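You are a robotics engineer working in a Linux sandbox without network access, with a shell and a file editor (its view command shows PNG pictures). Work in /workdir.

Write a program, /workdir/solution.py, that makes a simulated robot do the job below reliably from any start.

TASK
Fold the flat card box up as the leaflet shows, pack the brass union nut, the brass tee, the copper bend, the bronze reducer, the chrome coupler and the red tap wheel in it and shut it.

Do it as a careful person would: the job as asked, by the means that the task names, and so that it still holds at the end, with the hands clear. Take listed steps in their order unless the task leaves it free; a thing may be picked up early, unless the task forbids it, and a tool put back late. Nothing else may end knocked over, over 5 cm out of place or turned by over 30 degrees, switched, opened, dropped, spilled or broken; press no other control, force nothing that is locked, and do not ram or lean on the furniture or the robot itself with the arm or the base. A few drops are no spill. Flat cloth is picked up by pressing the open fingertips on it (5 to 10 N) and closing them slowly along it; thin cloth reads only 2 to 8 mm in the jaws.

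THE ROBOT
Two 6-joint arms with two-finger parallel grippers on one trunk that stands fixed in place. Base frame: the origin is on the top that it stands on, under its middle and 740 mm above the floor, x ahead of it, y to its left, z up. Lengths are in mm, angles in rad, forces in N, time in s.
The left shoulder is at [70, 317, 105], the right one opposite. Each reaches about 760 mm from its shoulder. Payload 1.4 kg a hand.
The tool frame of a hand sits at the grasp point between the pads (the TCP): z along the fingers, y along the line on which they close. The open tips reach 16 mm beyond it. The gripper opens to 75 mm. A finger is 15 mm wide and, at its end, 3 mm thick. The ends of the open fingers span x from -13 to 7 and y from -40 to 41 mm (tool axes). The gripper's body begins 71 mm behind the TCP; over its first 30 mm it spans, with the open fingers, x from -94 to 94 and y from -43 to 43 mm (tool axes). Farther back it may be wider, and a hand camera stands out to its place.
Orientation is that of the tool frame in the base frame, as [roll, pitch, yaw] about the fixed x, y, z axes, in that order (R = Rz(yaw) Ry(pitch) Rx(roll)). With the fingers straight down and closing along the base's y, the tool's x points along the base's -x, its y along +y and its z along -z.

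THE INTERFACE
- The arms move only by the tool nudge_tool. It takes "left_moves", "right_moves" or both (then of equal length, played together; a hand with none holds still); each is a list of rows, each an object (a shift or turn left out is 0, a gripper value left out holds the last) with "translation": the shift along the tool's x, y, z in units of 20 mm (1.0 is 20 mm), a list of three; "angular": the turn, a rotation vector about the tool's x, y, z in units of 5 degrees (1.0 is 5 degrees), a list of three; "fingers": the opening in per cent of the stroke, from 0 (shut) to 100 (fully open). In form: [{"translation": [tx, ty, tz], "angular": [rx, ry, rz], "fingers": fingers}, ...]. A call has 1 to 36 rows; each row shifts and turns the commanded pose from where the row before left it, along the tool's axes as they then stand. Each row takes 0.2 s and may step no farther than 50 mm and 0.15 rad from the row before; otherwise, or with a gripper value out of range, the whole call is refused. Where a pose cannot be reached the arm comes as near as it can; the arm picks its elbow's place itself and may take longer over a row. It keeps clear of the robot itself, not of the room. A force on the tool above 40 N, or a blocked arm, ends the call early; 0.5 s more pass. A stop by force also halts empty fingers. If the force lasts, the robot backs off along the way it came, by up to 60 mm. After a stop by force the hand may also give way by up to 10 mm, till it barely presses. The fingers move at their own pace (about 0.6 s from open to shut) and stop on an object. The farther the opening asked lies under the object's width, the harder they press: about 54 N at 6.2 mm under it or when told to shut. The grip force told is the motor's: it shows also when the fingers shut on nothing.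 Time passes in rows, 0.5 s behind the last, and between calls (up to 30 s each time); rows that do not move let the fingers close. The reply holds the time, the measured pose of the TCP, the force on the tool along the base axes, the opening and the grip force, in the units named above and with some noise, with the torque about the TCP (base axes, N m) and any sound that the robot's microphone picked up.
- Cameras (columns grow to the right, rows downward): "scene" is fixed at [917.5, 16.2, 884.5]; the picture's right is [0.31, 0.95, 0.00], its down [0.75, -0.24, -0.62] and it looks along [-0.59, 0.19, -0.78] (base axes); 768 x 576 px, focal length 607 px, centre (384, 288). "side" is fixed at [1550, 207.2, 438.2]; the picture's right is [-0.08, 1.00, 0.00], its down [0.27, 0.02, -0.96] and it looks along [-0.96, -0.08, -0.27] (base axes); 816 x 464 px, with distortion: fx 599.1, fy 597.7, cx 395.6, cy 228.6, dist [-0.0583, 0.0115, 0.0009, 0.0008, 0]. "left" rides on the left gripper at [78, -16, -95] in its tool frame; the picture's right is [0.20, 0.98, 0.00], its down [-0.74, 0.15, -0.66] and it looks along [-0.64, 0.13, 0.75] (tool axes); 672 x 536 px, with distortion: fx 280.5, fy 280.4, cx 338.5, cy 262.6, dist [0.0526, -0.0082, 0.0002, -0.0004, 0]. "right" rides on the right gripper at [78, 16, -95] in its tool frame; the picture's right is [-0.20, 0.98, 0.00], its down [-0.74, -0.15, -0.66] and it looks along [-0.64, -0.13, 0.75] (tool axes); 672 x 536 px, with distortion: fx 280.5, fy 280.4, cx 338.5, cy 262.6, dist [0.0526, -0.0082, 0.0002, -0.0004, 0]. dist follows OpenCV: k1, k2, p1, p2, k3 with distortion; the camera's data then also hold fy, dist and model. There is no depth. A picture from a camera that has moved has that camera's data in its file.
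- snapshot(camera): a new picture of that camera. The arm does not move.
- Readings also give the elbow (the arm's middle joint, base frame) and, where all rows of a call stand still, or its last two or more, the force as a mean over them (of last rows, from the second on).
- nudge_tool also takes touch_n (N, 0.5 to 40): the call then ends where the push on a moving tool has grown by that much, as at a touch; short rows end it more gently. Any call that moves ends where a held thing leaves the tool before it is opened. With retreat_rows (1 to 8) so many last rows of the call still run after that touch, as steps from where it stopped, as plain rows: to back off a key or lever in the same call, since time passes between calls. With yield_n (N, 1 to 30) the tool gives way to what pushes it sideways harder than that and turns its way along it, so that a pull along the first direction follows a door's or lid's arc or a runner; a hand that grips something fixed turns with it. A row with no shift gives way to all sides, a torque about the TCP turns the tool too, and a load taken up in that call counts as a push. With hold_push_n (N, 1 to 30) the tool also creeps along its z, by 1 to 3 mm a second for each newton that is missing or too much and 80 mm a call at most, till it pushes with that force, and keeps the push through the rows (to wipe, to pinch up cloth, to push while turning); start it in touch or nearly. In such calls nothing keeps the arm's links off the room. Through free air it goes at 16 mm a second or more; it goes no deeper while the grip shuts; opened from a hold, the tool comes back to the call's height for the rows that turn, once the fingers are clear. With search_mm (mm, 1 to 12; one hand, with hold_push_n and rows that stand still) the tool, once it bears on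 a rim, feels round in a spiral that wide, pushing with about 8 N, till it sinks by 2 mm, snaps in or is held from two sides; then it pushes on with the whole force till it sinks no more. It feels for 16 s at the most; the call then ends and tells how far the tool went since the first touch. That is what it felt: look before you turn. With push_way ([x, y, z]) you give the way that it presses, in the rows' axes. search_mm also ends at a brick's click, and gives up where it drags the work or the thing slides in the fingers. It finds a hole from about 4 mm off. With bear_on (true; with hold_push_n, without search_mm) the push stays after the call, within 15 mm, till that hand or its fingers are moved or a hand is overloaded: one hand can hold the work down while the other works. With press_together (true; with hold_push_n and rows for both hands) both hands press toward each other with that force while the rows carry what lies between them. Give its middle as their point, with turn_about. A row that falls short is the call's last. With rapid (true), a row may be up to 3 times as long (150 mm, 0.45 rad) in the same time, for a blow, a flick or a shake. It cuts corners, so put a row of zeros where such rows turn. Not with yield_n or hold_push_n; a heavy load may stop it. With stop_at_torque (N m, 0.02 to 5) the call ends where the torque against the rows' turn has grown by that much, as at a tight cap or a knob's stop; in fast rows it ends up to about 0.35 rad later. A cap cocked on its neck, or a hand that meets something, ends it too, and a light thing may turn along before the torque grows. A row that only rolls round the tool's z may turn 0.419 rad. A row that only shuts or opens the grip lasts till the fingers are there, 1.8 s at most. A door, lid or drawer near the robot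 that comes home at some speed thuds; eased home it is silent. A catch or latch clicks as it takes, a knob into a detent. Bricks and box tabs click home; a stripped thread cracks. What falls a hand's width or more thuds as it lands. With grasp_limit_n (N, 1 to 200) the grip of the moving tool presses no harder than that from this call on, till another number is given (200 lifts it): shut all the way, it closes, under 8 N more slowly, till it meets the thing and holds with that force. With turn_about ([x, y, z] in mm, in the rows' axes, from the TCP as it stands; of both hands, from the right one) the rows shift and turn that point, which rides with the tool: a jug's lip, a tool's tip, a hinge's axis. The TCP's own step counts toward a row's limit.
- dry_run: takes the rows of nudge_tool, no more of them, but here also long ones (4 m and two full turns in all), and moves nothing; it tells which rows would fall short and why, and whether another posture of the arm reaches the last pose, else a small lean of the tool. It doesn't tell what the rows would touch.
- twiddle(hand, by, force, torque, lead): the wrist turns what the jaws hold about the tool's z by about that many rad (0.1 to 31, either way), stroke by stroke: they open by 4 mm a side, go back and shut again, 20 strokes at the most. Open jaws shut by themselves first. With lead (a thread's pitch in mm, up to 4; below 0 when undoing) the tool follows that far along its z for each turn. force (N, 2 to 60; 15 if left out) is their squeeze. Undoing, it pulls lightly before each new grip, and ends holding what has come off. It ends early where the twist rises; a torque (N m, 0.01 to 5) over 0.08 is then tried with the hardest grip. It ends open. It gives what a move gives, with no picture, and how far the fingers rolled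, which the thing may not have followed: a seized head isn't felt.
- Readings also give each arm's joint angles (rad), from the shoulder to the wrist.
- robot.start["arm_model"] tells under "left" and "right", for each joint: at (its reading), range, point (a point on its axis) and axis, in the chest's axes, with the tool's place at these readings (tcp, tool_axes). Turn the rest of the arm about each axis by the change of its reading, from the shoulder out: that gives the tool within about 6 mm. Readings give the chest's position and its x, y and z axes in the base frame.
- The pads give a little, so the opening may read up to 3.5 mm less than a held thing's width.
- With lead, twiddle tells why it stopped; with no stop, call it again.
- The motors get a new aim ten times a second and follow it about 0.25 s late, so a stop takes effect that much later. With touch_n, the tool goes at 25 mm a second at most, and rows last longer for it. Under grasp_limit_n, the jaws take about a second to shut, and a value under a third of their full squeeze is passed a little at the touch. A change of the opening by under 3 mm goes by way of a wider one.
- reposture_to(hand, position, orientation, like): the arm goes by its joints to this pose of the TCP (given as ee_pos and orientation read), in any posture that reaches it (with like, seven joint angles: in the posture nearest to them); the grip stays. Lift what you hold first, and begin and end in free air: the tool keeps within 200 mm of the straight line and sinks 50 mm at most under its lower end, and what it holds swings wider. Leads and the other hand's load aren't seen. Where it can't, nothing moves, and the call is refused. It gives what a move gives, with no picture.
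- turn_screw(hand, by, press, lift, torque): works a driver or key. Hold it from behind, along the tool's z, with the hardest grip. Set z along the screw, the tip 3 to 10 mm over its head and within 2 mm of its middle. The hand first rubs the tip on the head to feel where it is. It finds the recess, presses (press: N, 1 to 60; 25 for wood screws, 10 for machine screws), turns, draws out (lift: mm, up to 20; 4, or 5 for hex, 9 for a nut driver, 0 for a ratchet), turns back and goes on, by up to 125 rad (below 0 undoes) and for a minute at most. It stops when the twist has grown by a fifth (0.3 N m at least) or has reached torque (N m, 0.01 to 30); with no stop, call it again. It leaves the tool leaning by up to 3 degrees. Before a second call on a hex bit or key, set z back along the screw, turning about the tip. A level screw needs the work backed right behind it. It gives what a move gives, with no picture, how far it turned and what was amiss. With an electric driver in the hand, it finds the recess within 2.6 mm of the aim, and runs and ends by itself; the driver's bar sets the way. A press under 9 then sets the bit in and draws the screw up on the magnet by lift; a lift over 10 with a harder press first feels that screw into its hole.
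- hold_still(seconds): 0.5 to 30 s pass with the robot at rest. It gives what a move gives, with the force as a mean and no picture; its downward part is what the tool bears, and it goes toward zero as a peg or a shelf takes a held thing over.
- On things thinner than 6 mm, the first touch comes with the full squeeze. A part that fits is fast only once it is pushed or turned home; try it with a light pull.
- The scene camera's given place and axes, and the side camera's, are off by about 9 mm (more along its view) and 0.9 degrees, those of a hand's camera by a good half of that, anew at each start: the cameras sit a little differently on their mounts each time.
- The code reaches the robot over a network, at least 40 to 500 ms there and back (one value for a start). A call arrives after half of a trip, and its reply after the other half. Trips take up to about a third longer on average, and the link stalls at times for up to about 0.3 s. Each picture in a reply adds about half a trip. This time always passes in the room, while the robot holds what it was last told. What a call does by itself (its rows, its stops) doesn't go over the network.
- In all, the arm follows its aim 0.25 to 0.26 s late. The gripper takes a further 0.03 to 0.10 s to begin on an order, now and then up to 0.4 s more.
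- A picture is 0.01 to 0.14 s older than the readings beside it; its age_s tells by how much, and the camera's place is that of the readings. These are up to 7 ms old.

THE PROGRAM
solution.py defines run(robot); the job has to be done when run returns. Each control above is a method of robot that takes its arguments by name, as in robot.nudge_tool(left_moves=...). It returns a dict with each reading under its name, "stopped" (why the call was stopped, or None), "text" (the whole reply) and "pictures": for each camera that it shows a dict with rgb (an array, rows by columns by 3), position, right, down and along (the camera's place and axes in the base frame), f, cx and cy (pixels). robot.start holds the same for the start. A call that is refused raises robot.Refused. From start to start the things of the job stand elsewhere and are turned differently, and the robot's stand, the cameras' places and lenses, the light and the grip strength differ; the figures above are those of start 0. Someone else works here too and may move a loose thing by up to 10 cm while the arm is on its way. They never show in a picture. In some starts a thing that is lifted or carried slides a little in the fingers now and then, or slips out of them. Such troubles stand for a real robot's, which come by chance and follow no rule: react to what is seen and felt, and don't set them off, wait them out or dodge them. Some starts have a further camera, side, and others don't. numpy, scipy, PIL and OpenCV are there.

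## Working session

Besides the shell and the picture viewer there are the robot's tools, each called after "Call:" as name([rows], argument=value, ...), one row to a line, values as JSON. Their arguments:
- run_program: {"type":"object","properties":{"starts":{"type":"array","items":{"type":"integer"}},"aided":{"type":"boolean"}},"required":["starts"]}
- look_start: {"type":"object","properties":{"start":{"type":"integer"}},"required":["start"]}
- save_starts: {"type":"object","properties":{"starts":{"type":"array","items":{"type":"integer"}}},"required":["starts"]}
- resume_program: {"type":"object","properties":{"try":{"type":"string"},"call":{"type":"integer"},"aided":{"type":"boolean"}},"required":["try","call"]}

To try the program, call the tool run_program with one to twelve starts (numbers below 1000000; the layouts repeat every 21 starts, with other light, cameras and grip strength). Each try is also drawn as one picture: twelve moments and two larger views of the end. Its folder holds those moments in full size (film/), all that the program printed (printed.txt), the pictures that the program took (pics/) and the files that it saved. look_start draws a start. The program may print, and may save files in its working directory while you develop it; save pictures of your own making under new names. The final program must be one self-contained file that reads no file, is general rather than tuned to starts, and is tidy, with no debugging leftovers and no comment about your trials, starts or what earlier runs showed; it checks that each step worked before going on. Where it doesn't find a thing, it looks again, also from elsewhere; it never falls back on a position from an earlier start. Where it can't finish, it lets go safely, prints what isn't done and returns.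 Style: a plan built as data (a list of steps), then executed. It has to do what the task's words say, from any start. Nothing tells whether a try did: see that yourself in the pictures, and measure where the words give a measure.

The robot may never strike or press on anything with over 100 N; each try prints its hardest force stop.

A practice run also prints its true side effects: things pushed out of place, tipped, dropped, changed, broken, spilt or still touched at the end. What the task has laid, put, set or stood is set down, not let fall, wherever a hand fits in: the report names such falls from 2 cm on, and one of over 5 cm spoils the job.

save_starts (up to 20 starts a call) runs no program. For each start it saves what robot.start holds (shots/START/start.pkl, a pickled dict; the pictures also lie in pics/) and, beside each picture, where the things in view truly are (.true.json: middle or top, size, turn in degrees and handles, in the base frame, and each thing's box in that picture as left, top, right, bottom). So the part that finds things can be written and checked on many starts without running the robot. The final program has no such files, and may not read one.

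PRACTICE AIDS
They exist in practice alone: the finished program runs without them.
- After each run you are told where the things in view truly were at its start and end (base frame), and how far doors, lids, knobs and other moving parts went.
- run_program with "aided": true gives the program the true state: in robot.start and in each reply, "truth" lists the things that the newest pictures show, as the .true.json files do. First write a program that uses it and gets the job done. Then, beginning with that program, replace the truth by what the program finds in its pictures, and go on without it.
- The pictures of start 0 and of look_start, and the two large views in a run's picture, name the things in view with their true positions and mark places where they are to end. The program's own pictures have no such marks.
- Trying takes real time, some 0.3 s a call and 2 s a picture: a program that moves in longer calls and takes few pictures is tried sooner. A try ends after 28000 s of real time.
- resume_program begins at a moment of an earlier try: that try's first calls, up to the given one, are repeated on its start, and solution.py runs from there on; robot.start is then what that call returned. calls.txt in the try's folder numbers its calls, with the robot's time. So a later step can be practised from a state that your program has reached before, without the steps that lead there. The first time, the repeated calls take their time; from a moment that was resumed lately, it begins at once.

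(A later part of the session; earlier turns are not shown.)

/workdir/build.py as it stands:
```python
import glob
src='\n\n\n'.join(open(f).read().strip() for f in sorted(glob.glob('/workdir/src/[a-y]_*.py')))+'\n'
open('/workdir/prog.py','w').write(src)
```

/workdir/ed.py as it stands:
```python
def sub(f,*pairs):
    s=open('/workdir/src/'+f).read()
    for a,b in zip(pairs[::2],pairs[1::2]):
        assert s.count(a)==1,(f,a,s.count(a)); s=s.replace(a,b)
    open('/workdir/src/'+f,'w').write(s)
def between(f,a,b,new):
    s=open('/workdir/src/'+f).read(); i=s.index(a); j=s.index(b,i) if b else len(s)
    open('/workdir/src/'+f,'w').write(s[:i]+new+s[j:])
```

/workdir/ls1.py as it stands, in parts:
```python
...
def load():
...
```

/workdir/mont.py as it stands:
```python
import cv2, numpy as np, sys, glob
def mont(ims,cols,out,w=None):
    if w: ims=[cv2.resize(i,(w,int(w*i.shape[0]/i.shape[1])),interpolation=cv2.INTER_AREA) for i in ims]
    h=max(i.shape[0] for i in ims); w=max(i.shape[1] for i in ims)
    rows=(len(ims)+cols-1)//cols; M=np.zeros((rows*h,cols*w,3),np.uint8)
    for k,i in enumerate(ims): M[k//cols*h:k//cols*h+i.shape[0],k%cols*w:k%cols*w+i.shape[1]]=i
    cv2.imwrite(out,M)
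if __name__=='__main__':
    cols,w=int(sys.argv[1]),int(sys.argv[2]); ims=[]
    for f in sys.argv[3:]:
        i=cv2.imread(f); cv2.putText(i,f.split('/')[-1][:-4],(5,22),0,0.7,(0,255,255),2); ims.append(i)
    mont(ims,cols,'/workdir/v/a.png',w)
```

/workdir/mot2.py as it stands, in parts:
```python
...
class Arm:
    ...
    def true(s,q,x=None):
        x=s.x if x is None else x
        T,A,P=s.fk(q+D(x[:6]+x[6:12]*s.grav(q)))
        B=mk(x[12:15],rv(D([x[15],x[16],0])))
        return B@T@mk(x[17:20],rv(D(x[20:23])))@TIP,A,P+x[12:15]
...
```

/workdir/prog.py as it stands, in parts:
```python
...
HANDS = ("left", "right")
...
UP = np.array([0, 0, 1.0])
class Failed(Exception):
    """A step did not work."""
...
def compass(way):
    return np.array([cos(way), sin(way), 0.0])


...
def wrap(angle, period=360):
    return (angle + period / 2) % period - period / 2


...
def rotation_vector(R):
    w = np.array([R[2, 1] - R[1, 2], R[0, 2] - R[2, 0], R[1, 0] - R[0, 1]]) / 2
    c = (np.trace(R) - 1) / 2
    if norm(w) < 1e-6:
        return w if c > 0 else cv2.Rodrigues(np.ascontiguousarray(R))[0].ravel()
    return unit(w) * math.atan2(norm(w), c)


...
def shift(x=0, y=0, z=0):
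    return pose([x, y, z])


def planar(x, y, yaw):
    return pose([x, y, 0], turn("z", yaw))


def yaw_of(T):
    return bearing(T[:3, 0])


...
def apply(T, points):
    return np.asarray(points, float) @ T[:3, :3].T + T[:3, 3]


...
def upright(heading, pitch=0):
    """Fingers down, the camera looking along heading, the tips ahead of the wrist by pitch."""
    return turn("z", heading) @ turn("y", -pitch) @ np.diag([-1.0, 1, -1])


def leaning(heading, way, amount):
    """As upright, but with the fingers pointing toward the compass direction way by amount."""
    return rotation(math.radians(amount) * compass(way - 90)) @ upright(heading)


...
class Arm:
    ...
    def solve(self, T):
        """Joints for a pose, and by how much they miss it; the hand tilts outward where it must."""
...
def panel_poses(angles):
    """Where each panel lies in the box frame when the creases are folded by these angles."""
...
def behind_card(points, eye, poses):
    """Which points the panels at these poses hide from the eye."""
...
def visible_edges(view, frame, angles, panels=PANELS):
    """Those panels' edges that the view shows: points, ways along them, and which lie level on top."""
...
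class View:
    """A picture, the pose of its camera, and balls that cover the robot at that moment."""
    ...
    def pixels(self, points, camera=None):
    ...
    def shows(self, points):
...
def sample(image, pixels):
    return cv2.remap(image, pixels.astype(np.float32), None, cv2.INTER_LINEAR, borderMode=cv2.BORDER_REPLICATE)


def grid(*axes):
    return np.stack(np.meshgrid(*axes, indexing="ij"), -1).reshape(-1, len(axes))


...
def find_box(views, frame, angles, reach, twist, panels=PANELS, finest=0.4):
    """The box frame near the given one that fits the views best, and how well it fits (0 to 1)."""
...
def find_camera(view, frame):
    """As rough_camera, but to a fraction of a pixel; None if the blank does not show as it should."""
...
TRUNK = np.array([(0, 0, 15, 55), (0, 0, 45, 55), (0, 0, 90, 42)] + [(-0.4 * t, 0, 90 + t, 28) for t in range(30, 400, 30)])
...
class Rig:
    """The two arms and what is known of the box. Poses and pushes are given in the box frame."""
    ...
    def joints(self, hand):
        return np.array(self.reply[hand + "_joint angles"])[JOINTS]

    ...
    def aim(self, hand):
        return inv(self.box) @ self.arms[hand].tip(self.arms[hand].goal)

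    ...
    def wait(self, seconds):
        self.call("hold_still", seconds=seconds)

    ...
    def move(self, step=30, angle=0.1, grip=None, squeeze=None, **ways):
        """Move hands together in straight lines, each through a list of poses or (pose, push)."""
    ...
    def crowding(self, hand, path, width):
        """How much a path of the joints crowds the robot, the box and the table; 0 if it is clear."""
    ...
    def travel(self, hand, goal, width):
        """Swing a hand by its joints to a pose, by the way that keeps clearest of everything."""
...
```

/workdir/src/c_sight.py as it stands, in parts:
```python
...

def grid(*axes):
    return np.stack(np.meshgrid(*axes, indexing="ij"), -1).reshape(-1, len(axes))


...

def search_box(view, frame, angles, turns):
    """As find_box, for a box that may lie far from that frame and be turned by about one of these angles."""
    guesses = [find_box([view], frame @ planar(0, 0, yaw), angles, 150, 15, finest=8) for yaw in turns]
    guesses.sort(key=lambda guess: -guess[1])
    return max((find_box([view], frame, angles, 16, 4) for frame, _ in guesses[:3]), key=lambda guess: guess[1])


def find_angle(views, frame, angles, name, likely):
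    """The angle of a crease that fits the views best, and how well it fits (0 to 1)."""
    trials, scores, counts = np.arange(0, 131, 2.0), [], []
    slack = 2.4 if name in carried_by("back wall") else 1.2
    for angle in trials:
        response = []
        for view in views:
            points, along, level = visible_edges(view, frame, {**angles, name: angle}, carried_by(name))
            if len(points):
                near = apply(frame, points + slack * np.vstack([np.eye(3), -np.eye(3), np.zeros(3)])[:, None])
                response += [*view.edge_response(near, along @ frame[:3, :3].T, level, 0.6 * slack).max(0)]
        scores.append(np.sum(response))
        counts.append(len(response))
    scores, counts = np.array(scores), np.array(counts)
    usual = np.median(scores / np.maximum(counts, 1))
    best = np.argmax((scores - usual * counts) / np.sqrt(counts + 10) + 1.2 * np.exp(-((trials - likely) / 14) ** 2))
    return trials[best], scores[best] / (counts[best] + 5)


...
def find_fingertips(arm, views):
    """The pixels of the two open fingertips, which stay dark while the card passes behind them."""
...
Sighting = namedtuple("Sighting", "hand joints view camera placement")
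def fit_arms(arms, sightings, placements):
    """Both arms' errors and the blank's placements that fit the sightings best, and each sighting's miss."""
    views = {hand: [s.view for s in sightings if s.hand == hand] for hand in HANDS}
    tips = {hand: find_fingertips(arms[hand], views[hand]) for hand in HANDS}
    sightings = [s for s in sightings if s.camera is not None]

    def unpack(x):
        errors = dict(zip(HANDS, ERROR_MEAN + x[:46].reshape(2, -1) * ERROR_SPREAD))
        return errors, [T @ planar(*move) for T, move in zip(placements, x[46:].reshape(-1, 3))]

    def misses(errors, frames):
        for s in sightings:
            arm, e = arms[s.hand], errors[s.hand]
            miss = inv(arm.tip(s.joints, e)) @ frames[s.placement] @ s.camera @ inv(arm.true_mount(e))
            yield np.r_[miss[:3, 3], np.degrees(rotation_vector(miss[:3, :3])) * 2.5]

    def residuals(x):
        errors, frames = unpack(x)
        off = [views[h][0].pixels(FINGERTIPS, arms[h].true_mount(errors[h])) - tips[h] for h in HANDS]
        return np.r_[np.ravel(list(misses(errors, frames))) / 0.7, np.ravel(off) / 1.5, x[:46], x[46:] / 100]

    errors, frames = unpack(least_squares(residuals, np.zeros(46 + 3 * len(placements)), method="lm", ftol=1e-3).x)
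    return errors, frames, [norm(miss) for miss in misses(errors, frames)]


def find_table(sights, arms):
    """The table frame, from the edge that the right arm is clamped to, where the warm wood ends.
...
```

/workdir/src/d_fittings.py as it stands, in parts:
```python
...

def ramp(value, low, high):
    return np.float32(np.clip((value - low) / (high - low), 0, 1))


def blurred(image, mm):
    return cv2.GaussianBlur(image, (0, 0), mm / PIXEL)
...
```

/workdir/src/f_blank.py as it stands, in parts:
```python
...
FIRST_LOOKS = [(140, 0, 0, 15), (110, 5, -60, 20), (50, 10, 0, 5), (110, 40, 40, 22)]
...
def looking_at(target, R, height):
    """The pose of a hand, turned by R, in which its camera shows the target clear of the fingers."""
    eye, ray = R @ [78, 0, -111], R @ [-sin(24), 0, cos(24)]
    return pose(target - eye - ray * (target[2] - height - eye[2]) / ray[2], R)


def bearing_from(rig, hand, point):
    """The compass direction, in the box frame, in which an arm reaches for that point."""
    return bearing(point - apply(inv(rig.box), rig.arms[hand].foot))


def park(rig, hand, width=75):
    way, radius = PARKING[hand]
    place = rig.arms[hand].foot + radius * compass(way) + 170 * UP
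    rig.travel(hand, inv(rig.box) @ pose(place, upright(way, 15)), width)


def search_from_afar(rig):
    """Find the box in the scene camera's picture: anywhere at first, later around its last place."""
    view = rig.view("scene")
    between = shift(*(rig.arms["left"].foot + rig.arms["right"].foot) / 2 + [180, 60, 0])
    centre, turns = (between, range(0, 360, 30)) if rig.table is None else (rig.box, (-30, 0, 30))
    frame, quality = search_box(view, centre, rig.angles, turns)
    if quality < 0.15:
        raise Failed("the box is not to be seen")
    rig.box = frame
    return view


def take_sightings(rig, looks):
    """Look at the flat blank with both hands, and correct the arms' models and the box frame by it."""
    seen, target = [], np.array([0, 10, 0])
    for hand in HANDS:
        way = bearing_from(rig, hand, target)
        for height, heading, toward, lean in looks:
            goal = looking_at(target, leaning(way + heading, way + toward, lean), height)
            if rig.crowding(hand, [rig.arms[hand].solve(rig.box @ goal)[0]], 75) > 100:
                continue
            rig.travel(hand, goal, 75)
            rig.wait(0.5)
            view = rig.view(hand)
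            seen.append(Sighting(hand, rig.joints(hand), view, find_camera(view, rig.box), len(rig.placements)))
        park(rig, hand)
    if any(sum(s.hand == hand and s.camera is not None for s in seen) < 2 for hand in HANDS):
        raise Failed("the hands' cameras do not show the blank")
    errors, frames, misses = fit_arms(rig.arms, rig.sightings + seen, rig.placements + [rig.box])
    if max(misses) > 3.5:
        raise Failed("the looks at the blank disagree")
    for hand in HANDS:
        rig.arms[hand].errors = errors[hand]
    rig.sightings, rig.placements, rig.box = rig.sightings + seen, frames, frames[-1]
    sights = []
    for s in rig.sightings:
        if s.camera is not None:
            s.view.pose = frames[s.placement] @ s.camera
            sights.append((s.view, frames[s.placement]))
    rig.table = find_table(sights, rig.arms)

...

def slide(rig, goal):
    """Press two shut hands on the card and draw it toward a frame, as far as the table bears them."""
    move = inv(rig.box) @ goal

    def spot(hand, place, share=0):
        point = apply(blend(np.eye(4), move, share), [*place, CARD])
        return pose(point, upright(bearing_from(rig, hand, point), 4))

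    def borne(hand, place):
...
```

```bash
cd /workdir; cat > g1.py <<'EOF'
"first search on saved starts"
import pickle,glob,json,sys,cv2,numpy as np,prog
from prog import *
def one(d):
    st=pickle.load(open(d+'/start.pkl','rb')); rig=Rig(type('S',(),dict(start=st)))
    tr=json.load(open(d+'/pics/000_scene.true.json')); tr=tr if isinstance(tr,list) else tr.get('things',tr)
    b=[t for t in tr if t['name']=='flat card box']
    balls=np.vstack([TRUNK]+[rig.balls(h) for h in HANDS]); v=View(st['pictures']['scene'],rig.scene,balls)
    c=shift(*(rig.arms["left"].foot + rig.arms["right"].foot) / 2 + [180, 60, 0])
    G=sorted([find_box([v], c @ planar(0, 0, yaw), {}, 150, 15, finest=8) for yaw in range(0,360,30)],key=lambda g:-g[1])
    F=[find_box([v], f, {}, 16, 4) for f,_ in G[:5]]
    B=planar(*b[0]['centre'][:2],b[0]['yaw']) if b else np.eye(4)
    e=lambda T:(norm((T-B)[:2,3]),abs(wrap(yaw_of(T)-yaw_of(B))))
    good=lambda T:e(T)[0]<50 and e(T)[1]<8
    best=max(F[:3],key=itemgetter(1)); cam=find_camera(v,best[0])
    return d,good(best[0]),e(best[0]),best[1],max([g[1] for g in G if good(g[0])],default=0),max([g[1] for g in G if not good(g[0])]),max([g[1] for g in F if not good(g[0])],default=0),cam is not None,len(visible_edges(v,best[0],{})[0]),(B-c)[:2,3]
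if __name__=='__main__':
    from multiprocessing import Pool
    cv2.setNumThreads(1); R=list(Pool(2).imap(one,sorted(glob.glob('shots/*'))))
    for r in R:
        if not r[1] or r[3]<0.22 or r[4]-r[5]<0.1 or not r[7]: print(r[0],r[1],'err %.0f %.1f'%r[2],'q %.2f coarse %.2f/%.2f finefalse %.2f'%r[3:7],r[7:9])
    print(len(R)); A=np.array([[*r[2],*r[3:7],r[8],*r[9]] for r in R]); print(np.percentile(A,[0,5,50,95,100],axis=0).round(2))
EOF
time python3 g1.py
```

```text
shots/10 True err 27 0.2 q 0.33 coarse 0.22/0.14 finefalse 0.06 (True, 481)
shots/14 True err 2 0.2 q 0.41 coarse 0.24/0.17 finefalse 0.14 (True, 395)
shots/17 True err 25 0.4 q 0.34 coarse 0.24/0.22 finefalse 0.14 (True, 396)
shots/3006 True err 36 0.7 q 0.18 coarse 0.21/0.12 finefalse 0.05 (True, 480)
shots/3007 True err 25 1.1 q 0.21 coarse 0.25/0.14 finefalse 0.04 (True, 511)
shots/3010 True err 14 1.0 q 0.46 coarse 0.26/0.17 finefalse 0.12 (True, 454)
shots/3013 True err 29 0.2 q 0.39 coarse 0.22/0.18 finefalse 0.13 (True, 430)
shots/3014 True err 16 1.2 q 0.21 coarse 0.29/0.18 finefalse 0.06 (True, 511)
shots/3015 True err 25 0.2 q 0.40 coarse 0.26/0.17 finefalse 0.09 (True, 478)
shots/3017 True err 9 0.3 q 0.51 coarse 0.21/0.14 finefalse 0.08 (True, 379)
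shots/3021 True err 13 0.5 q 0.20 coarse 0.22/0.12 finefalse 0.10 (True, 475)
shots/3026 True err 14 0.1 q 0.48 coarse 0.31/0.21 finefalse 0.11 (True, 447)
shots/3029 True err 31 0.5 q 0.35 coarse 0.25/0.15 finefalse 0.07 (True, 436)
shots/3035 True err 15 1.2 q 0.44 coarse 0.26/0.21 finefalse 0.15 (True, 376)
shots/3038 False err 123 175.2 q 0.09 coarse 0.00/0.14 finefalse 0.09 (False, 359)
shots/3041 True err 45 0.2 q 0.34 coarse 0.29/0.19 finefalse 0.15 (True, 452)
shots/3042 False err 51 177.1 q 0.07 coarse 0.00/0.09 finefalse 0.07 (False, 488)
shots/3043 True err 35 1.0 q 0.21 coarse 0.27/0.15 finefalse 0.08 (True, 511)
shots/3047 True err 16 0.8 q 0.41 coarse 0.25/0.22 finefalse 0.12 (True, 431)
shots/3048 True err 20 0.2 q 0.20 coarse 0.24/0.13 finefalse 0.09 (True, 441)
shots/3050 True err 17 0.2 q 0.13 coarse 0.19/0.08 finefalse 0.03 (True, 442)
shots/3052 True err 29 1.3 q 0.17 coarse 0.22/0.10 finefalse 0.02 (True, 455)
shots/3054 False err 13 9.5 q 0.02 coarse 0.06/0.13 finefalse 0.02 (True, 412)
shots/3056 True err 15 1.0 q 0.46 coarse 0.30/0.20 finefalse 0.11 (True, 511)
shots/3059 True err 11 0.7 q 0.52 coarse 0.23/0.14 finefalse 0.10 (True, 386)
shots/3073 True err 8 0.0 q 0.44 coarse 0.24/0.27 finefalse 0.17 (True, 383)
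shots/3080 True err 22 0.2 q 0.39 coarse 0.29/0.23 finefalse 0.16 (True, 379)
shots/3084 False err 14 179.4 q 0.10 coarse 0.00/0.14 finefalse 0.10 (False, 434)
shots/7 True err 1 0.0 q 0.46 coarse 0.24/0.16 finefalse 0.09 (True, 456)
shots/8 True err 30 0.1 q 0.32 coarse 0.20/0.13 finefalse 0.13 (True, 398)
100
[[ 1.2000e+00  0.0000e+00  2.0000e-02  0.0000e+00  7.0000e-02  0.0000e+00
   3.5900e+02 -5.2100e+01 -4.3100e+01]
 [ 2.7900e+00  4.0000e-02  1.7000e-01  2.0000e-01  9.0000e-02  4.0000e-02
   3.8280e+02 -4.8290e+01 -4.1500e+00]
 [ 1.6780e+01  5.0000e-01  4.2000e-01  2.8000e-01  1.4000e-01  1.0000e-01
   4.7900e+02 -1.8950e+01  2.2950e+01]
 [ 3.6220e+01  1.3900e+00  5.2000e-01  3.6000e-01  2.1000e-01  1.5000e-01
   5.1100e+02  1.6030e+01  6.0330e+01]
 [ 1.2289e+02  1.7938e+02  5.5000e-01  3.9000e-01  2.7000e-01  1.9000e-01
   5.1100e+02  3.2100e+01  8.4000e+01]]
real	2m35.906s
user	4m40.683s
sys	0m24.542s
```

```bash
cd /workdir; python3 mont.py 3 560 shots/{3038,3042,3054,3084,3050,3052}/pics/000_scene.png; python3 - <<'EOF'
import pickle,numpy as np,json
for n in (3038,3042,3054,3084,3050,3052):
    p=pickle.load(open(f'shots/{n}/start.pkl','rb'))['pictures']; s=p['scene']; print(n,np.round(s['position']),np.round(s['along'],2),s['f'],s.get('dist'),list(p))
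EOF
```

```text
3038 [1304.  470.  809.] [-0.79 -0.29 -0.54] 791.3 None ['scene', 'right', 'left', 'side']
3042 [1020.   35. 1179.] [-0.58  0.07 -0.81] 791.3 None ['scene', 'right', 'left', 'side']
3054 [-132. -659.  815.] [ 0.27  0.67 -0.69] 623.0 None ['scene', 'right', 'left', 'side']
3084 [1191.  174. 1003.] [-0.73 -0.03 -0.69] 791.3 None ['scene', 'right', 'left', 'side']
3050 [ -47. -574.  927.] [ 0.22  0.6  -0.77] 641.4 None ['scene', 'right', 'left', 'side']
3052 [1040.   22.  712.] [-0.77  0.13 -0.63] 718.7 None ['scene', 'right', 'left', 'side']
```

View /workdir/v/a.png

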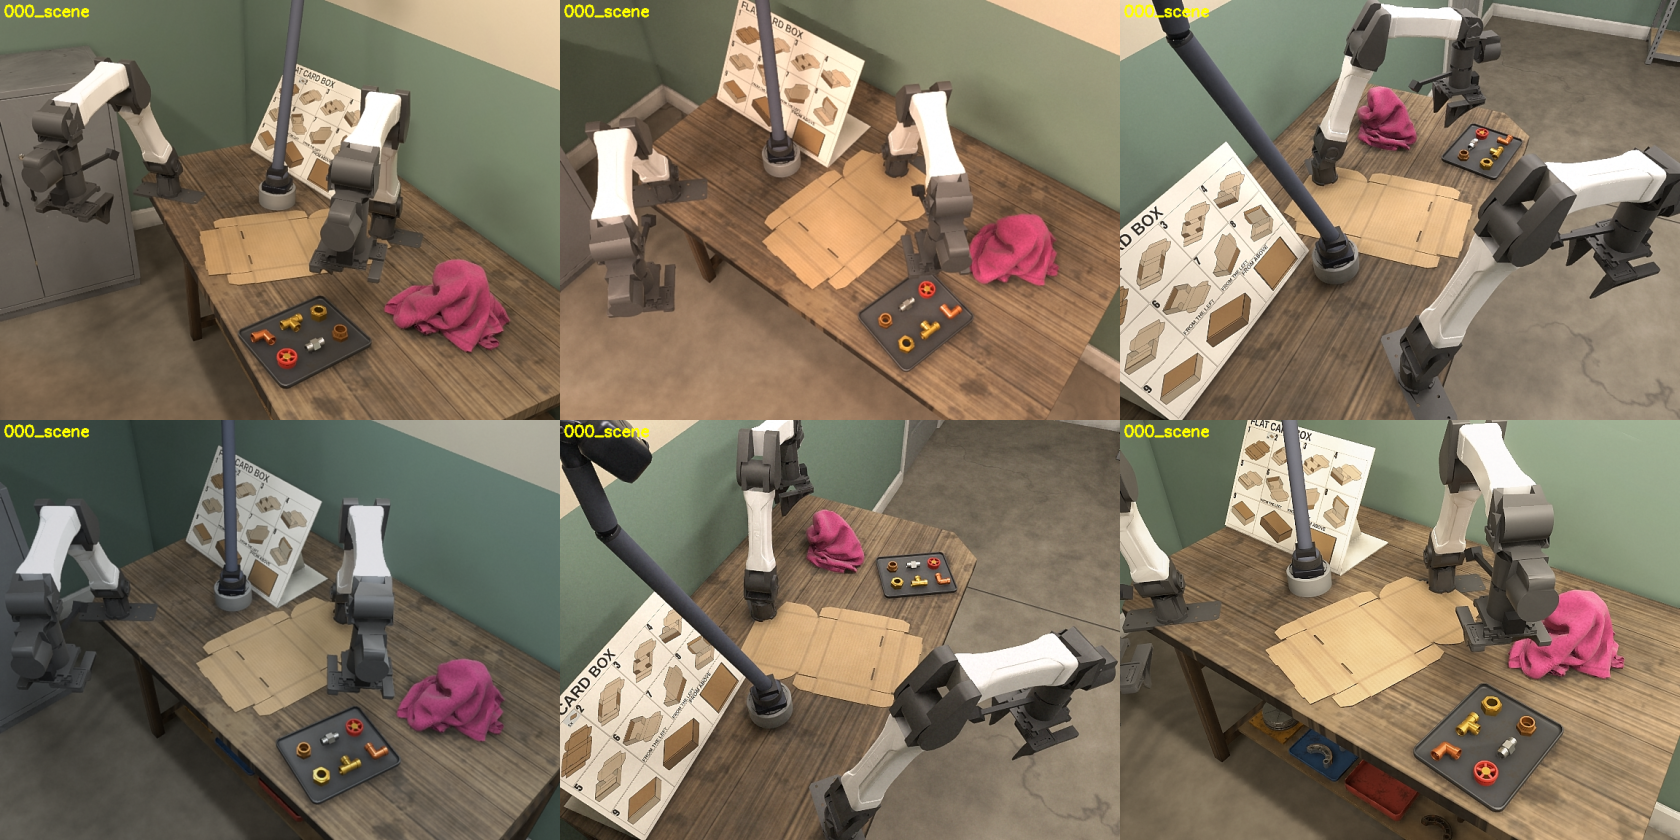

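```bash
cd /workdir; cat > g2.py <<'EOF'
import pickle,glob,json,sys,cv2,numpy as np,prog
from prog import *
np.set_printoptions(precision=1,suppress=True)
def load(d):
    st=pickle.load(open(d+'/start.pkl','rb')); rig=Rig(type('S',(),dict(start=st)))
    tr=json.load(open(d+'/pics/000_scene.true.json')); tr=tr if isinstance(tr,list) else tr.get('things',tr)
    b=[t for t in tr if t['name']=='flat card box']
    balls=np.vstack([TRUNK]+[rig.balls(h) for h in HANDS]); v=View(st['pictures']['scene'],rig.scene,balls)
    c=shift(*(rig.arms["left"].foot + rig.arms["right"].foot) / 2 + [180, 60, 0])
    return rig,v,c,planar(*b[0]['centre'][:2],b[0]['yaw'])
if __name__=='__main__':
  ims=[]
  for n in (3038,3042,3054,3084,3050,3052):
    rig,v,c,B=load(f'shots/{n}')
    f,q=find_box([v],B,{},56,5,finest=3); cam=find_camera(v,f)
    print(n,(inv(B)@f)[:2,3],round(q,2),None if cam is None else ((inv(v.pose)@B@cam)[:3,3],np.degrees(rotation_vector((inv(v.pose)@B@cam)[:3,:3]))), [round(find_box([v],f,{},r,2,finest=r/8)[1],2) for r in (150,75,37,18)])
    P=apply(B,grid(np.arange(-300,300,2),np.arange(-250,350,2),[0])); t=sample(v.cardness,v.pixels(P).reshape(300,300,2)); t=np.clip((t-3)*150,0,255); t[~v.shows(P).reshape(300,300)]*=0.5
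    t=np.dstack([t]*3).astype(np.uint8)
    for p in apply(inv(B)@f,visible_edges(v,f,{})[0]): t[int((p[0]+300)/2),int((p[1]+250)/2)]=(0,0,255)
    ims.append(np.rot90(t))
  cv2.imwrite('v/a.png',cv2.resize(np.vstack([np.hstack(ims[:3]),np.hstack(ims[3:])]),None,fx=1.6,fy=1.6))
EOF
python3 g2.py
```

```text
3038 [ 56. -21.] 0.08 (array([-1.7,  8.9, 34.1]), array([ 1.8,  0.4, -0.3])) [np.float64(0.07), np.float64(0.11), np.float64(0.11), np.float64(0.1)]
3042 [3.5 3.5] 0.48 (array([  6.5, -12.3,  -8. ]), array([-0.4, -0.4,  0.2])) [np.float64(0.19), np.float64(0.3), np.float64(0.41), np.float64(0.49)]
3054 [ 3.5 17.5] 0.19 (array([-4.7, -4. , 30.4]), array([-0.5,  1.2,  0.4])) [np.float64(0.14), np.float64(0.24), np.float64(0.25), np.float64(0.19)]
3084 [10.4 -3.4] 0.42 (array([10.2, 10.9,  1.4]), array([ 0.8, -0.6, -0.2])) [np.float64(0.22), np.float64(0.3), np.float64(0.39), np.float64(0.42)]
3050 [-17.5   0. ] 0.12 (array([  8.3,   8.4, -11.4]), array([ 1.2, -0.3,  0.2])) [np.float64(0.11), np.float64(0.16), np.float64(0.18), np.float64(0.12)]
3052 [-38.5   0. ] 0.14 (array([11.2,  4.7, 13.3]), array([-0.8,  0.1,  0.4])) [np.float64(0.16), np.float64(0.2), np.float64(0.2), np.float64(0.15)]
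```

View /workdir/v/a.png

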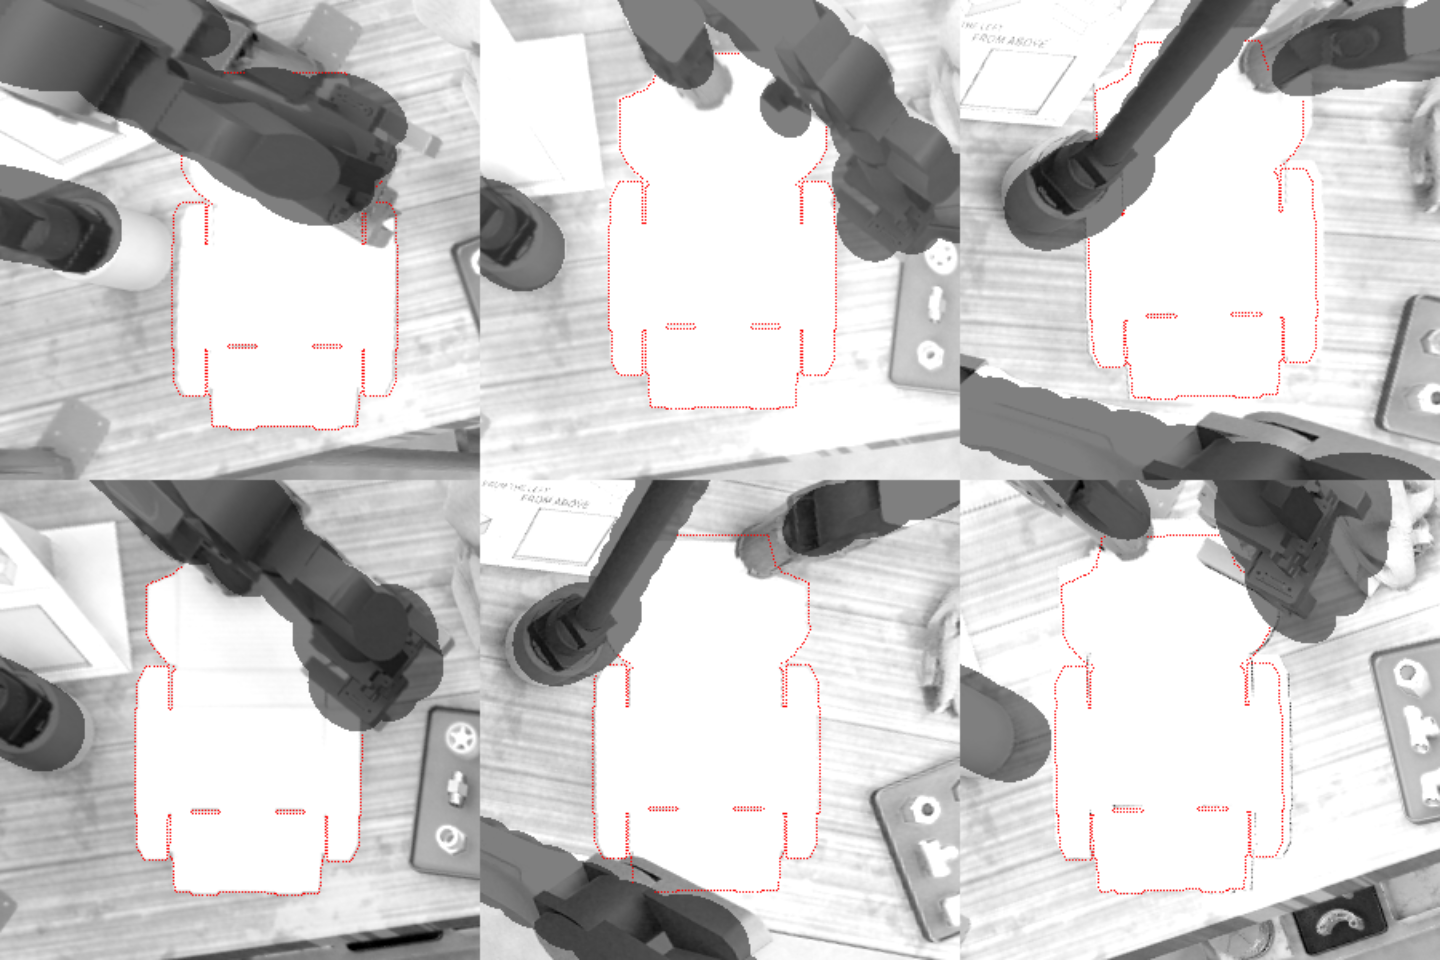

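```bash
cd /workdir; cat > g3.py <<'EOF'
from g2 import *
CELL=8
def shape_scores(views,centre,lo,hi,ringw,wm):
    n=57; cells=grid(*[np.arange(-n,n+1)*CELL]*2,[0]); patch=grid(*[np.arange(-38,39)*CELL]*2,[-1]); P=apply(centre,cells)
    blank=np.float32(behind_card(patch,1e5*UP,panel_poses({})).reshape(77,77))
    tops=[]
    for v in views:
        seen=v.shows(P).reshape(2*n+1,-1); px=v.pixels(P).reshape(*seen.shape,2)
        top=sample(cv2.GaussianBlur(v.cardness+wm*np.minimum(v.warmth,0.45),(0,0),2),px)
        a,b=np.percentile(top[seen],[lo,hi]); tops.append(np.float32(seen*(np.clip((top-a)/(b-a),0,1)-0.5)))
    top=sum(tops); out=[]
    for yaw in range(0,360,4):
        on=cv2.warpAffine(blank,cv2.getRotationMatrix2D((38,38),yaw,1),(77,77))
        k=on*2-cv2.dilate(on,np.ones((ringw,ringw)))
        k=cv2.GaussianBlur(on,(0,0),0.7)-cv2.GaussianBlur(on,(0,0),ringw)
        s=cv2.matchTemplate(top,k/abs(k).sum()*2,cv2.TM_CCORR); i,j=np.unravel_index(s.argmax(),s.shape)
        out.append((centre@planar((i-19)*CELL,(j-19)*CELL,yaw),s.max()))
    return out
def one(d):
    rig,v,c,B=load(d); R=[]
    e=lambda T:(norm((T-B)[:2,3]),abs(wrap(yaw_of(T)-yaw_of(B))))
    for a in ARGS:
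        G=shape_scores([v],c,*a); best=max(G,key=itemgetter(1))
        R.append((*e(best[0]),max([g[1] for g in G if e(g[0])[1]<15 and e(g[0])[0]<75],default=0),max(g[1] for g in G if e(g[0])[1]>30)))
    return R
ARGS=[(50,92,3,0),(50,92,5,0),(50,92,3,2),(50,92,5,2),(65,92,3,2),(30,92,3,2),(65,92,5,2),(65,88,2,2)]
if __name__=='__main__':
    from multiprocessing import Pool
    cv2.setNumThreads(1); D=sorted(glob.glob('shots/*')); R=np.array(list(Pool(2).imap(one,D))); np.set_printoptions(precision=2)
    for k,a in enumerate(ARGS):
        r=R[:,k]; print(a,'err',np.percentile(r[:,0],[50,95,100]),np.percentile(r[:,1],[50,95,100]),'true',np.percentile(r[:,2],[0,5,50]),'ratio',np.percentile(r[:,3]/np.maximum(r[:,2],1e-3),[50,95,100]),D[np.argmax(r[:,3]/np.maximum(r[:,2],1e-3))])
EOF
time python3 g3.py
```

```text
(50, 92, 3, 0) err [19.24 41.57 62.82] [1. 3. 4.] true [0.39 0.46 0.58] ratio [0.8  0.87 0.93] shots/3038
(50, 92, 5, 0) err [19.24 41.57 62.82] [1. 3. 8.] true [0.43 0.49 0.61] ratio [0.87 0.92 0.97] shots/3006
(50, 92, 3, 2) err [19.35 41.57 62.82] [ 1.  3. 12.] true [0.36 0.43 0.55] ratio [0.82 0.88 0.91] shots/3026
(50, 92, 5, 2) err [19.19 41.57 62.82] [ 1.  3. 12.] true [0.41 0.47 0.58] ratio [0.88 0.93 0.96] shots/3080
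(65, 92, 3, 2) err [19.07 39.17 62.82] [1. 3. 4.] true [0.37 0.48 0.61] ratio [0.81 0.87 0.94] shots/3038
(30, 92, 3, 2) err [ 19.35  44.24 106.29] [  1.    4.2 167. ] true [0.27 0.33 0.45] ratio [0.84 0.92 1.18] shots/3038
(65, 92, 5, 2) err [18.91 39.17 62.82] [ 1.  3. 12.] true [0.42 0.53 0.65] ratio [0.87 0.92 0.94] shots/3038
(65, 88, 2, 2) err [19.07 39.17 62.82] [1. 3. 4.] true [0.38 0.46 0.6 ] ratio [0.75 0.83 0.86] shots/3026
real	0m57.528s
user	1m50.909s
sys	0m2.318s
```

```bash
cd /workdir; cat moved.py; python3 moved.py 083 | cut -c1-220 | head -40; sed -i 's/^ARGS=.*/ARGS=[(65,88,2,0),(65,88,1.5,2),(65,88,1.5,0),(70,90,1.5,1),(60,85,2,1),(75,90,2,2)]/' g3.py; python3 g3.py
```

```text
"jumps of loose things between views"
import pickle,numpy as np,sys,glob
for a in sys.argv[1:]:
  for d in sorted(glob.glob('/workdir/runs/'+a+'*')):
    try: L,R=pickle.load(open(d+'/log.pkl','rb'))
    except Exception as e: continue
    last={}; o=[]
    for v in L:
        for n,t in v['truth'].items():
            if n.startswith('flat card box ') or 'centre' not in t: continue
            c=np.array(t['centre'][:2])
            if n in last:
                m=np.linalg.norm(c-last[n][0]); s=v['step']
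                own=(n=='flat card box' and (s in (1,15,16,17,18,19,21,29))) or (s is not None and 22<=s<=27 and m>120)
                if m>(8 if n!='flat card box' else 10) and not own: o.append('%s %d mm (steps %s-%s)'%(n.split()[-1],m,last[n][1],s))
            last[n]=c,v['step']
    print(d.split('/')[-1],'; '.join(o))
083_start2017 bend 106 mm (steps 24-24); wheel 100 mm (steps 27-27); nut 94 mm (steps 29-29); tee 57 mm (steps 29-29); bend 20 mm (steps 29-29); reducer 103 mm (steps 29-29); coupler 69 mm (steps 29-29); wheel 43 mm (ste
083_start2018 bend 110 mm (steps 24-24); wheel 101 mm (steps 27-27); nut 96 mm (steps 29-29); tee 57 mm (steps 29-29); bend 24 mm (steps 29-29); reducer 104 mm (steps 29-29); coupler 73 mm (steps 29-29); wheel 49 mm (ste
083_start2019 bend 105 mm (steps 24-24); coupler 8 mm (steps 26-26); wheel 99 mm (steps 27-27); nut 94 mm (steps 29-29); tee 57 mm (steps 29-29); bend 23 mm (steps 29-29); reducer 106 mm (steps 29-29); coupler 74 mm (ste
083_start2021 bend 103 mm (steps 24-24); coupler 8 mm (steps 26-26); wheel 97 mm (steps 27-27); nut 96 mm (steps 29-29); tee 57 mm (steps 29-29); bend 25 mm (steps 29-29); reducer 109 mm (steps 29-29); coupler 77 mm (ste
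083_start2023 bend 113 mm (steps 24-24); reducer 12 mm (steps 25-25); wheel 31 mm (steps 27-27); nut 89 mm (steps 29-29); tee 50 mm (steps 29-29); bend 21 mm (steps 29-29); reducer 89 mm (steps 29-29); coupler 65 mm (ste
083_start2024 bend 103 mm (steps 24-24); bend 12 mm (steps 24-24); reducer 110 mm (steps 25-25); wheel 100 mm (steps 27-27); nut 89 mm (steps 29-29); tee 52 mm (steps 29-29); bend 22 mm (steps 29-29); reducer 99 mm (step
083_start2025 bend 108 mm (steps 24-24); wheel 99 mm (steps 27-27); nut 98 mm (steps 29-29); tee 59 mm (steps 29-29); bend 26 mm (steps 29-29); reducer 110 mm (steps 29-29); coupler 78 mm (steps 29-29); wheel 47 mm (step
083_start2026 
083_start2027 bend 104 mm (steps 24-24); wheel 98 mm (steps 27-27); nut 91 mm (steps 29-29); tee 54 mm (steps 29-29); bend 23 mm (steps 29-29); reducer 100 mm (steps 29-29); coupler 70 mm (steps 29-29); wheel 50 mm (stepmultiprocessing.pool.RemoteTraceback: 
"""
Traceback (most recent call last):
  File "/workdir/g3.py", line 23, in one
    G=shape_scores([v],c,*a); best=max(G,key=itemgetter(1))
  File "/workdir/g3.py", line 14, in shape_scores
    k=on*2-cv2.dilate(on,np.ones((ringw,ringw)))
                         ~~~~~~~^^^^^^^^^^^^^^^
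TypeError: 'float' object cannot be interpreted as an integer
"""

The above exception was the direct cause of the following exception:

Traceback (most recent call last):
  File "/workdir/g3.py", line 29, in <module>
    cv2.setNumThreads(1); D=sorted(glob.glob('shots/*')); R=np.array(list(Pool(2).imap(one,D))); np.set_printoptions(precision=2)
                                                                     ~~~~^^^^^^^^^^^^^^^^^^^^^
TypeError: 'float' object cannot be interpreted as an integer
```

```bash
cd /workdir; cat > g4.py <<'EOF'
"first looks of the hands with a badly placed frame"
import pickle,glob,sys,cv2,numpy as np,os,prog
from prog import *
def views(d):
    L,R=pickle.load(open(d+'/log.pkl','rb')); 
    for l in L[:10]:
        if l['cam']=='scene' or l['step']!=0: continue
        p=dict(l['pic']); p['rgb']=cv2.imread(d+'/views/%03d.png'%l['file'])[:,:,::-1]; yield l,View(p,l['pose'],l['balls'])
def one(d):
    out=[]; rs=np.random.default_rng(int(d.split('start')[1]))
    for l,v in views(d):
        b=l['known'].get('flat card box'); B=planar(*b['centre'][:2],b['yaw'])
        ref=find_camera(v,l['box'])
        if ref is None: out.append([-1]*5); continue
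        def ok(c): return 0 if c is None else 1 if norm((c-ref)[:3,3])<4 else 2
        F=B@planar(*(60*compass(rs.uniform(0,360)))[:2],rs.normal()*2)
        f,q=find_box([v],F,{},88,10,finest=5); f2,q2=find_box([v],l['box'],{},88,10,finest=5)
        out.append([ok(find_camera(v,F)),ok(find_camera(v,f)),ok(find_camera(v,f2)),q,norm((f-B)[:2,3])])
    return out
if __name__=='__main__':
    from multiprocessing import Pool
    cv2.setNumThreads(1); D=[d for d in sorted(glob.glob('runs/08[023]_start*')) if os.path.exists(d+'/log.pkl') and '2026' not in d][::2]
    R=list(Pool(2).imap(one,D))
    for d,r in zip(D,R): print(d[5:],' '.join('%d%d%d'%tuple(x[:3]) if x[0]>=0 else '---' for x in r),' q',' '.join('%.2f'%x[3] for x in r),' e',' '.join('%.0f'%x[4] for x in r))
EOF
time python3 g4.py
```

```text
080_start1 111 111 111 111 111 111 111 111  q 0.19 0.15 0.14 0.24 0.20 0.27 0.21 0.32  e 17 5 22 22 10 12 8 9
080_start11 111 111 111 111 110 110 101 111  q 0.08 0.24 0.19 0.12 0.03 0.12 0.15 0.12  e 50 23 23 38 22 32 43 14
080_start4 111 111 --- 111 011 111 000 111  q 0.11 0.12 -1.00 0.28 0.09 0.11 0.11 0.15  e 39 35 -1 18 38 54 59 16
080_start7 111 111 011 111 111 011 000 111  q 0.10 0.07 0.05 0.12 0.12 0.07 0.10 0.13  e 26 43 45 16 128 37 34 108
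082_start1008 111 111 010 000 110 111 111  q 0.05 0.10 0.12 0.10 0.04 0.15 0.12  e 46 50 30 122 36 38 13
082_start1014 111 011 001 111 000 111 111 110  q 0.19 0.27 0.13 0.16 0.10 0.07 0.09 0.14  e 35 24 65 40 93 98 43 63
082_start1022 011 111 110 111 111 111 011 110  q 0.10 0.25 0.06 0.10 0.20 0.15 0.15 0.29  e 38 24 40 42 14 25 25 10
082_start1024 111 111 111 111 000 111 000 111  q 0.11 0.14 0.10 0.12 0.11 0.07 0.16 0.15  e 65 29 47 56 105 47 49 67
082_start1027 111 111 111 111 111 011 000 111  q 0.12 0.35 0.26 0.11 0.04 0.08 0.04 0.09  e 24 11 15 14 21 20 122 28
083_start2018 111 111 111 011 111 000 010 111  q 0.21 0.15 0.17 0.28 0.20 0.13 0.23 0.27  e 7 14 14 8 30 98 25 6
083_start2021 011 011 111 111 111 000 022 111  q 0.30 0.22 0.35 0.29 0.18 0.13 0.26 0.14  e 14 18 19 21 35 66 27 43
083_start2024 111 111 001 011 111 111 011 111  q 0.22 0.05 0.05 0.26 0.27 0.14 0.16 0.32  e 19 50 71 7 18 29 19 12
083_start2027 111 111 011 111 111 111 111 011  q 0.21 0.20 0.21 0.19 0.11 0.16 0.22 0.16  e 23 16 19 31 53 38 34 38
real	1m44.538s
user	2m50.384s
sys	0m25.180s
```

```bash
cd /workdir; cat > /tmp/e.py <<'EOF'
import sys; sys.path.insert(0,'/workdir')
from ed import *
between('c_sight.py','def search_box','def find_angle','''def search_box(view, frame, angles):
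    """As find_box, for a box that may lie far from that frame."""
    guesses = [find_box([view], frame @ planar(0, 0, yaw), angles, 150, 15, finest=8)[0] for yaw in (-30, 0, 30)]
    return max((find_box([view], guess, angles, 16, 4) for guess in guesses + [frame]), key=itemgetter(1))


def search_blank(view, centre):
    """The frame of the flat blank, however it is turned, by its shape in a top view around that centre."""
    cell, half, reach = 8, 38, 19
    points = apply(centre, grid(*[np.arange(-half - reach, half + reach + 1) * cell] * 2, [0]))
    seen = view.shows(points).reshape(2 * (half + reach) + 1, -1)
    likeness = cv2.GaussianBlur(view.cardness + 2 * np.minimum(view.warmth, 0.45), (0, 0), 2)
    top = sample(likeness, view.pixels(points).reshape(*seen.shape, 2))
    top = np.float32(seen * (ramp(top, *np.percentile(top[seen], [65, 88])) - 0.5))
    patch = grid(*[np.arange(-half, half + 1) * cell] * 2, [-1])
    shape = np.float32(behind_card(patch, 1e5 * UP, panel_poses({}))).reshape(2 * half + 1, -1)
    kernel = cv2.GaussianBlur(shape, (0, 0), 0.7) - cv2.GaussianBlur(shape, (0, 0), 2)
    turned = (cv2.warpAffine(kernel, cv2.getRotationMatrix2D((half, half), yaw, 1), kernel.shape) for yaw in range(0, 360, 3))
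    scores = np.array([cv2.matchTemplate(top, kernel, cv2.TM_CCORR) for kernel in turned])
    k, i, j = np.unravel_index(scores.argmax(), scores.shape)
    return centre @ planar((i - reach) * cell, (j - reach) * cell, 3 * k)


''')
sub('c_sight.py','''def grid(*axes):''','''def ramp(value, low, high):
    return np.float32(np.clip((value - low) / (high - low), 0, 1))


def grid(*axes):''')
sub('d_fittings.py','''def ramp(value, low, high):
    return np.float32(np.clip((value - low) / (high - low), 0, 1))


''','')
sub('c_sight.py','''    views = {hand: [s.view for s in sightings if s.hand == hand] for hand in HANDS}
    tips = {hand: find_fingertips(arms[hand], views[hand]) for hand in HANDS}
    sightings = [s for s in sightings if s.camera is not None]
''','''    views = {hand: [s.view for s in sightings if s.hand == hand] for hand in HANDS}
    tips = {hand: find_fingertips(arms[hand], views[hand]) for hand in HANDS}
''')
between('f_blank.py','def search_from_afar','def slide','''def search_from_afar(rig):
    """Find the box again in the scene camera's picture."""
    frame, quality = search_box(rig.view("scene"), rig.box, rig.angles)
    if quality < 0.15:
        raise Failed("the box is not to be seen")
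    rig.box = frame


def sight_blank(rig, hand, goal):
    """Look at the flat blank from that pose, if there is room; the sighting, or None."""
    if rig.crowding(hand, [rig.arms[hand].solve(rig.box @ goal)[0]], 75) > 100:
        return None
    rig.travel(hand, goal, 75)
    rig.wait(0.5)
    view = rig.view(hand)
    camera = find_camera(view, rig.box)
    if camera is None:
        camera = find_camera(view, find_box([view], rig.box, {}, 104, 10, finest=5)[0])
    return None if camera is None else Sighting(hand, rig.joints(hand), view, camera, len(rig.placements))


def take_sightings(rig, looks):
    """Look at the flat blank with both hands, and correct the arms' models and the box frame by it."""
    sightings, target = list(rig.sightings), np.array([0, 10, 0])
    for hand in HANDS:
        way = bearing_from(rig, hand, target)
        goals = (looking_at(target, leaning(way + heading, way + toward, lean), z) for z, heading, toward, lean in looks)
        sightings += filter(None, [sight_blank(rig, hand, goal) for goal in goals])
        park(rig, hand)
    while all(sum(s.hand == hand and s.placement == len(rig.placements) for s in sightings) >= 2 for hand in HANDS):
        errors, frames, misses = fit_arms(rig.arms, sightings, rig.placements + [rig.box])
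        if max(misses) < 2.5:
            break
        del sightings[np.argmax(misses)]
    else:
        raise Failed("too few looks at the blank agree")
    for hand in HANDS:
        rig.arms[hand].errors = errors[hand]
    rig.sightings, rig.placements, rig.box = sightings, frames, frames[-1]
    for s in sightings:
        s.view.pose = frames[s.placement] @ s.camera
    rig.table = find_table([(s.view, frames[s.placement]) for s in sightings], rig.arms)


def find_blank(rig):
    """Find the blank from afar, or else with each hand's camera, then look at it from close by."""
    rig.box = middle = shift(*(rig.arms["left"].foot + rig.arms["right"].foot) / 2 + [180, 60, 0])
    for hand in HANDS:
        start = rig.aim(hand)
        rig.move(**{hand: shift(z=max(185 - start[2, 3], 0)) @ start})
    for hand in HANDS:
        park(rig, hand)
    for name in ("scene", *HANDS):
        if name in HANDS:
            way = bearing_from(rig, name, np.zeros(3))
            rig.travel(name, looking_at(np.zeros(3), upright(way, 15), 180), 75)
        view = rig.view(name)
        if name in HANDS:
            park(rig, name)
        frame = search_blank(view, middle)
        camera = find_camera(view, frame)
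        if camera is not None:
            break
    else:
        raise Failed("the blank is not to be seen")
    rig.box = frame
    take_sightings(rig, FIRST_LOOKS)
    if name == "scene":
        rig.scene = rig.box @ camera


''')
EOF
python3 /tmp/e.py; python3 build.py; cat > g5.py <<'EOF'
from g2 import *
import time
def one(d):
    rig,v,c,B=load(d); t=time.process_time(); f=search_blank(v,c); t=time.process_time()-t; cam=find_camera(v,f)
    return d,norm((f-B)[:2,3]),abs(wrap(yaw_of(f)-yaw_of(B))),cam is not None and norm((inv(v.pose)@B@cam)[:3,3]),t
from g4 import views
def two(d):
    o=[]
    for l,v in views(d):
        b=l['known'].get('flat card box'); B=planar(*b['centre'][:2],b['yaw']); f=search_blank(v,shift(*B[:2,3]+[30,-20]))
        o.append('%.0f/%.0f%s'%(norm((f-B)[:2,3]),abs(wrap(yaw_of(f)-yaw_of(B))),'+' if find_camera(v,f) is not None else '-'))
    return d[5:],' '.join(o)
if __name__=='__main__':
    from multiprocessing import Pool
    cv2.setNumThreads(1); P=Pool(2); R=list(P.imap(one,sorted(glob.glob('shots/*'))))
    for r in R:
        if not r[3] or r[3]>40 or r[1]>50 or r[2]>4: print(r)
    print(np.mean([r[4] for r in R]))
    for r in P.imap(two,[d for d in sorted(glob.glob('runs/083_start*')) if '2026' not in d]): print(*r)
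EOF
time python3 g5.py
```

```text
('shots/3038', np.float64(62.817274694147635), 3.0, np.float64(35.26724581593151), 0.15566289800000277)
0.1491278403200003
083_start2017 12/2+ 4/2+ 11/2+ 20/5+ 11/2+ 11/2+ 16/2+ 4/2+
083_start2018 4/2+ 12/2+ 11/2+ 11/1+ 29/1+ 29/1+ 33/7+ 11/1+
083_start2019 58/103- 12/7+ 142/179- 16/7+ 65/178- 69/178- 177/82- 22/2+
083_start2021 21/1+ 11/1+ 26/1+ 22/2+ 44/1+ 28/2+ 50/173- 29/4+
083_start2023 155/177- 44/9+ 50/87- 12/0+ 84/6- 79/9- 97/9- 109/3-
083_start2024 15/3+ 136/177- 140/153- 15/3+ 18/0+ 26/0+ 18/0+ 18/0+
083_start2025 22/7+ 22/7+ 29/7+ 16/4+ 27/10+ 27/10+ 171/77- 16/4+
083_start2027 29/2+ 18/1+ 22/2+ 33/2+ 40/5+ 30/2+ 69/2+ 33/5+
real	0m57.558s
user	1m45.245s
sys	0m7.195s
```

```bash
cd /workdir; cat > /tmp/e.py <<'EOF'
import sys; sys.path.insert(0,'/workdir')
from ed import *
between('f_blank.py','def find_blank','def slide','''def survey(rig, middle):
    """Look for the blank around that place with each hand's camera, from high up."""
    target = (inv(rig.box) @ middle)[:3, 3]
    for hand in HANDS:
        rig.travel(hand, looking_at(target, upright(bearing_from(rig, hand, target), 15), 180), 75)
        view = rig.view(hand)
        park(rig, hand)
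        frame = search_blank(view, middle)
        if find_camera(view, frame) is not None:
            rig.box = frame
            return


def find_blank(rig):
    rig.box = middle = shift(*(rig.arms["left"].foot + rig.arms["right"].foot) / 2 + [180, 60, 0])
    for hand in HANDS:
        start = rig.aim(hand)
        rig.move(**{hand: shift(z=max(185 - start[2, 3], 0)) @ start})
    for hand in HANDS:
        park(rig, hand)
    view = rig.view("scene")
    rig.box = search_blank(view, middle)
    camera = find_camera(view, rig.box)
    if camera is None:
        survey(rig, middle)
    take_sightings(rig, FIRST_LOOKS)
    if camera is not None:
        rig.scene = rig.box @ camera


''')
EOF
python3 /tmp/e.py; python3 build.py; cat > h1.py <<'EOF'
import re,glob,numpy as np
rows=[]
for d in sorted(glob.glob('runs/08[023]_start*/dev.txt')):
    if '1022' in d: continue
    step=0; R=[]; cams=[]; fresh=False
    for l in open(d):
        if l.startswith('STEP'): step=int(l.split()[1])
        m=re.match(r'   view \d+ (\w) true \((\S+) (\S+) (\S+)\)',l)
        if m: cams=(cams if fresh else [])+[m[1]]; fresh=True; t=np.array(m.groups()[1:],float)
        m=re.match(r'     find_box \((\S+) (\S+) (\S+)\) q(\S+)',l)
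        if m and fresh:
            fresh=False
            if 22<=step<=28: R.append((*(np.array(m.groups()[:3],float)-t),float(m[4]),len(cams)))
    if R:
        R=np.array(R); R[:,:3]-=np.median(R[:,:3],0); rows.append(R)
R=np.vstack(rows)
for n in (1,2):
  for lo,hi in ((0,.15),(.15,.2),(.2,.25),(.25,.3),(.3,.4),(.4,1)):
    s=R[(R[:,3]>=lo)&(R[:,3]<hi)&(R[:,4]==n)]
    if len(s): e=np.hypot(s[:,0],s[:,1]); print(n,lo,hi,len(s),'err',np.percentile(e,[50,90,100]).round(1),'yaw',np.percentile(abs(s[:,2]),[50,90,100]).round(1))
EOF
python3 h1.py
```

```text
1 0.15 0.2 3 err [8.5 9.3 9.6] yaw [0.4 1.1 1.3]
1 0.2 0.25 119 err [1.6 2.9 5.6] yaw [0.5 1.3 2.2]
1 0.25 0.3 130 err [ 2.   3.4 11. ] yaw [0.5 1.  1.6]
1 0.3 0.4 49 err [2.  2.9 6.5] yaw [0.5 1.1 1.3]
```

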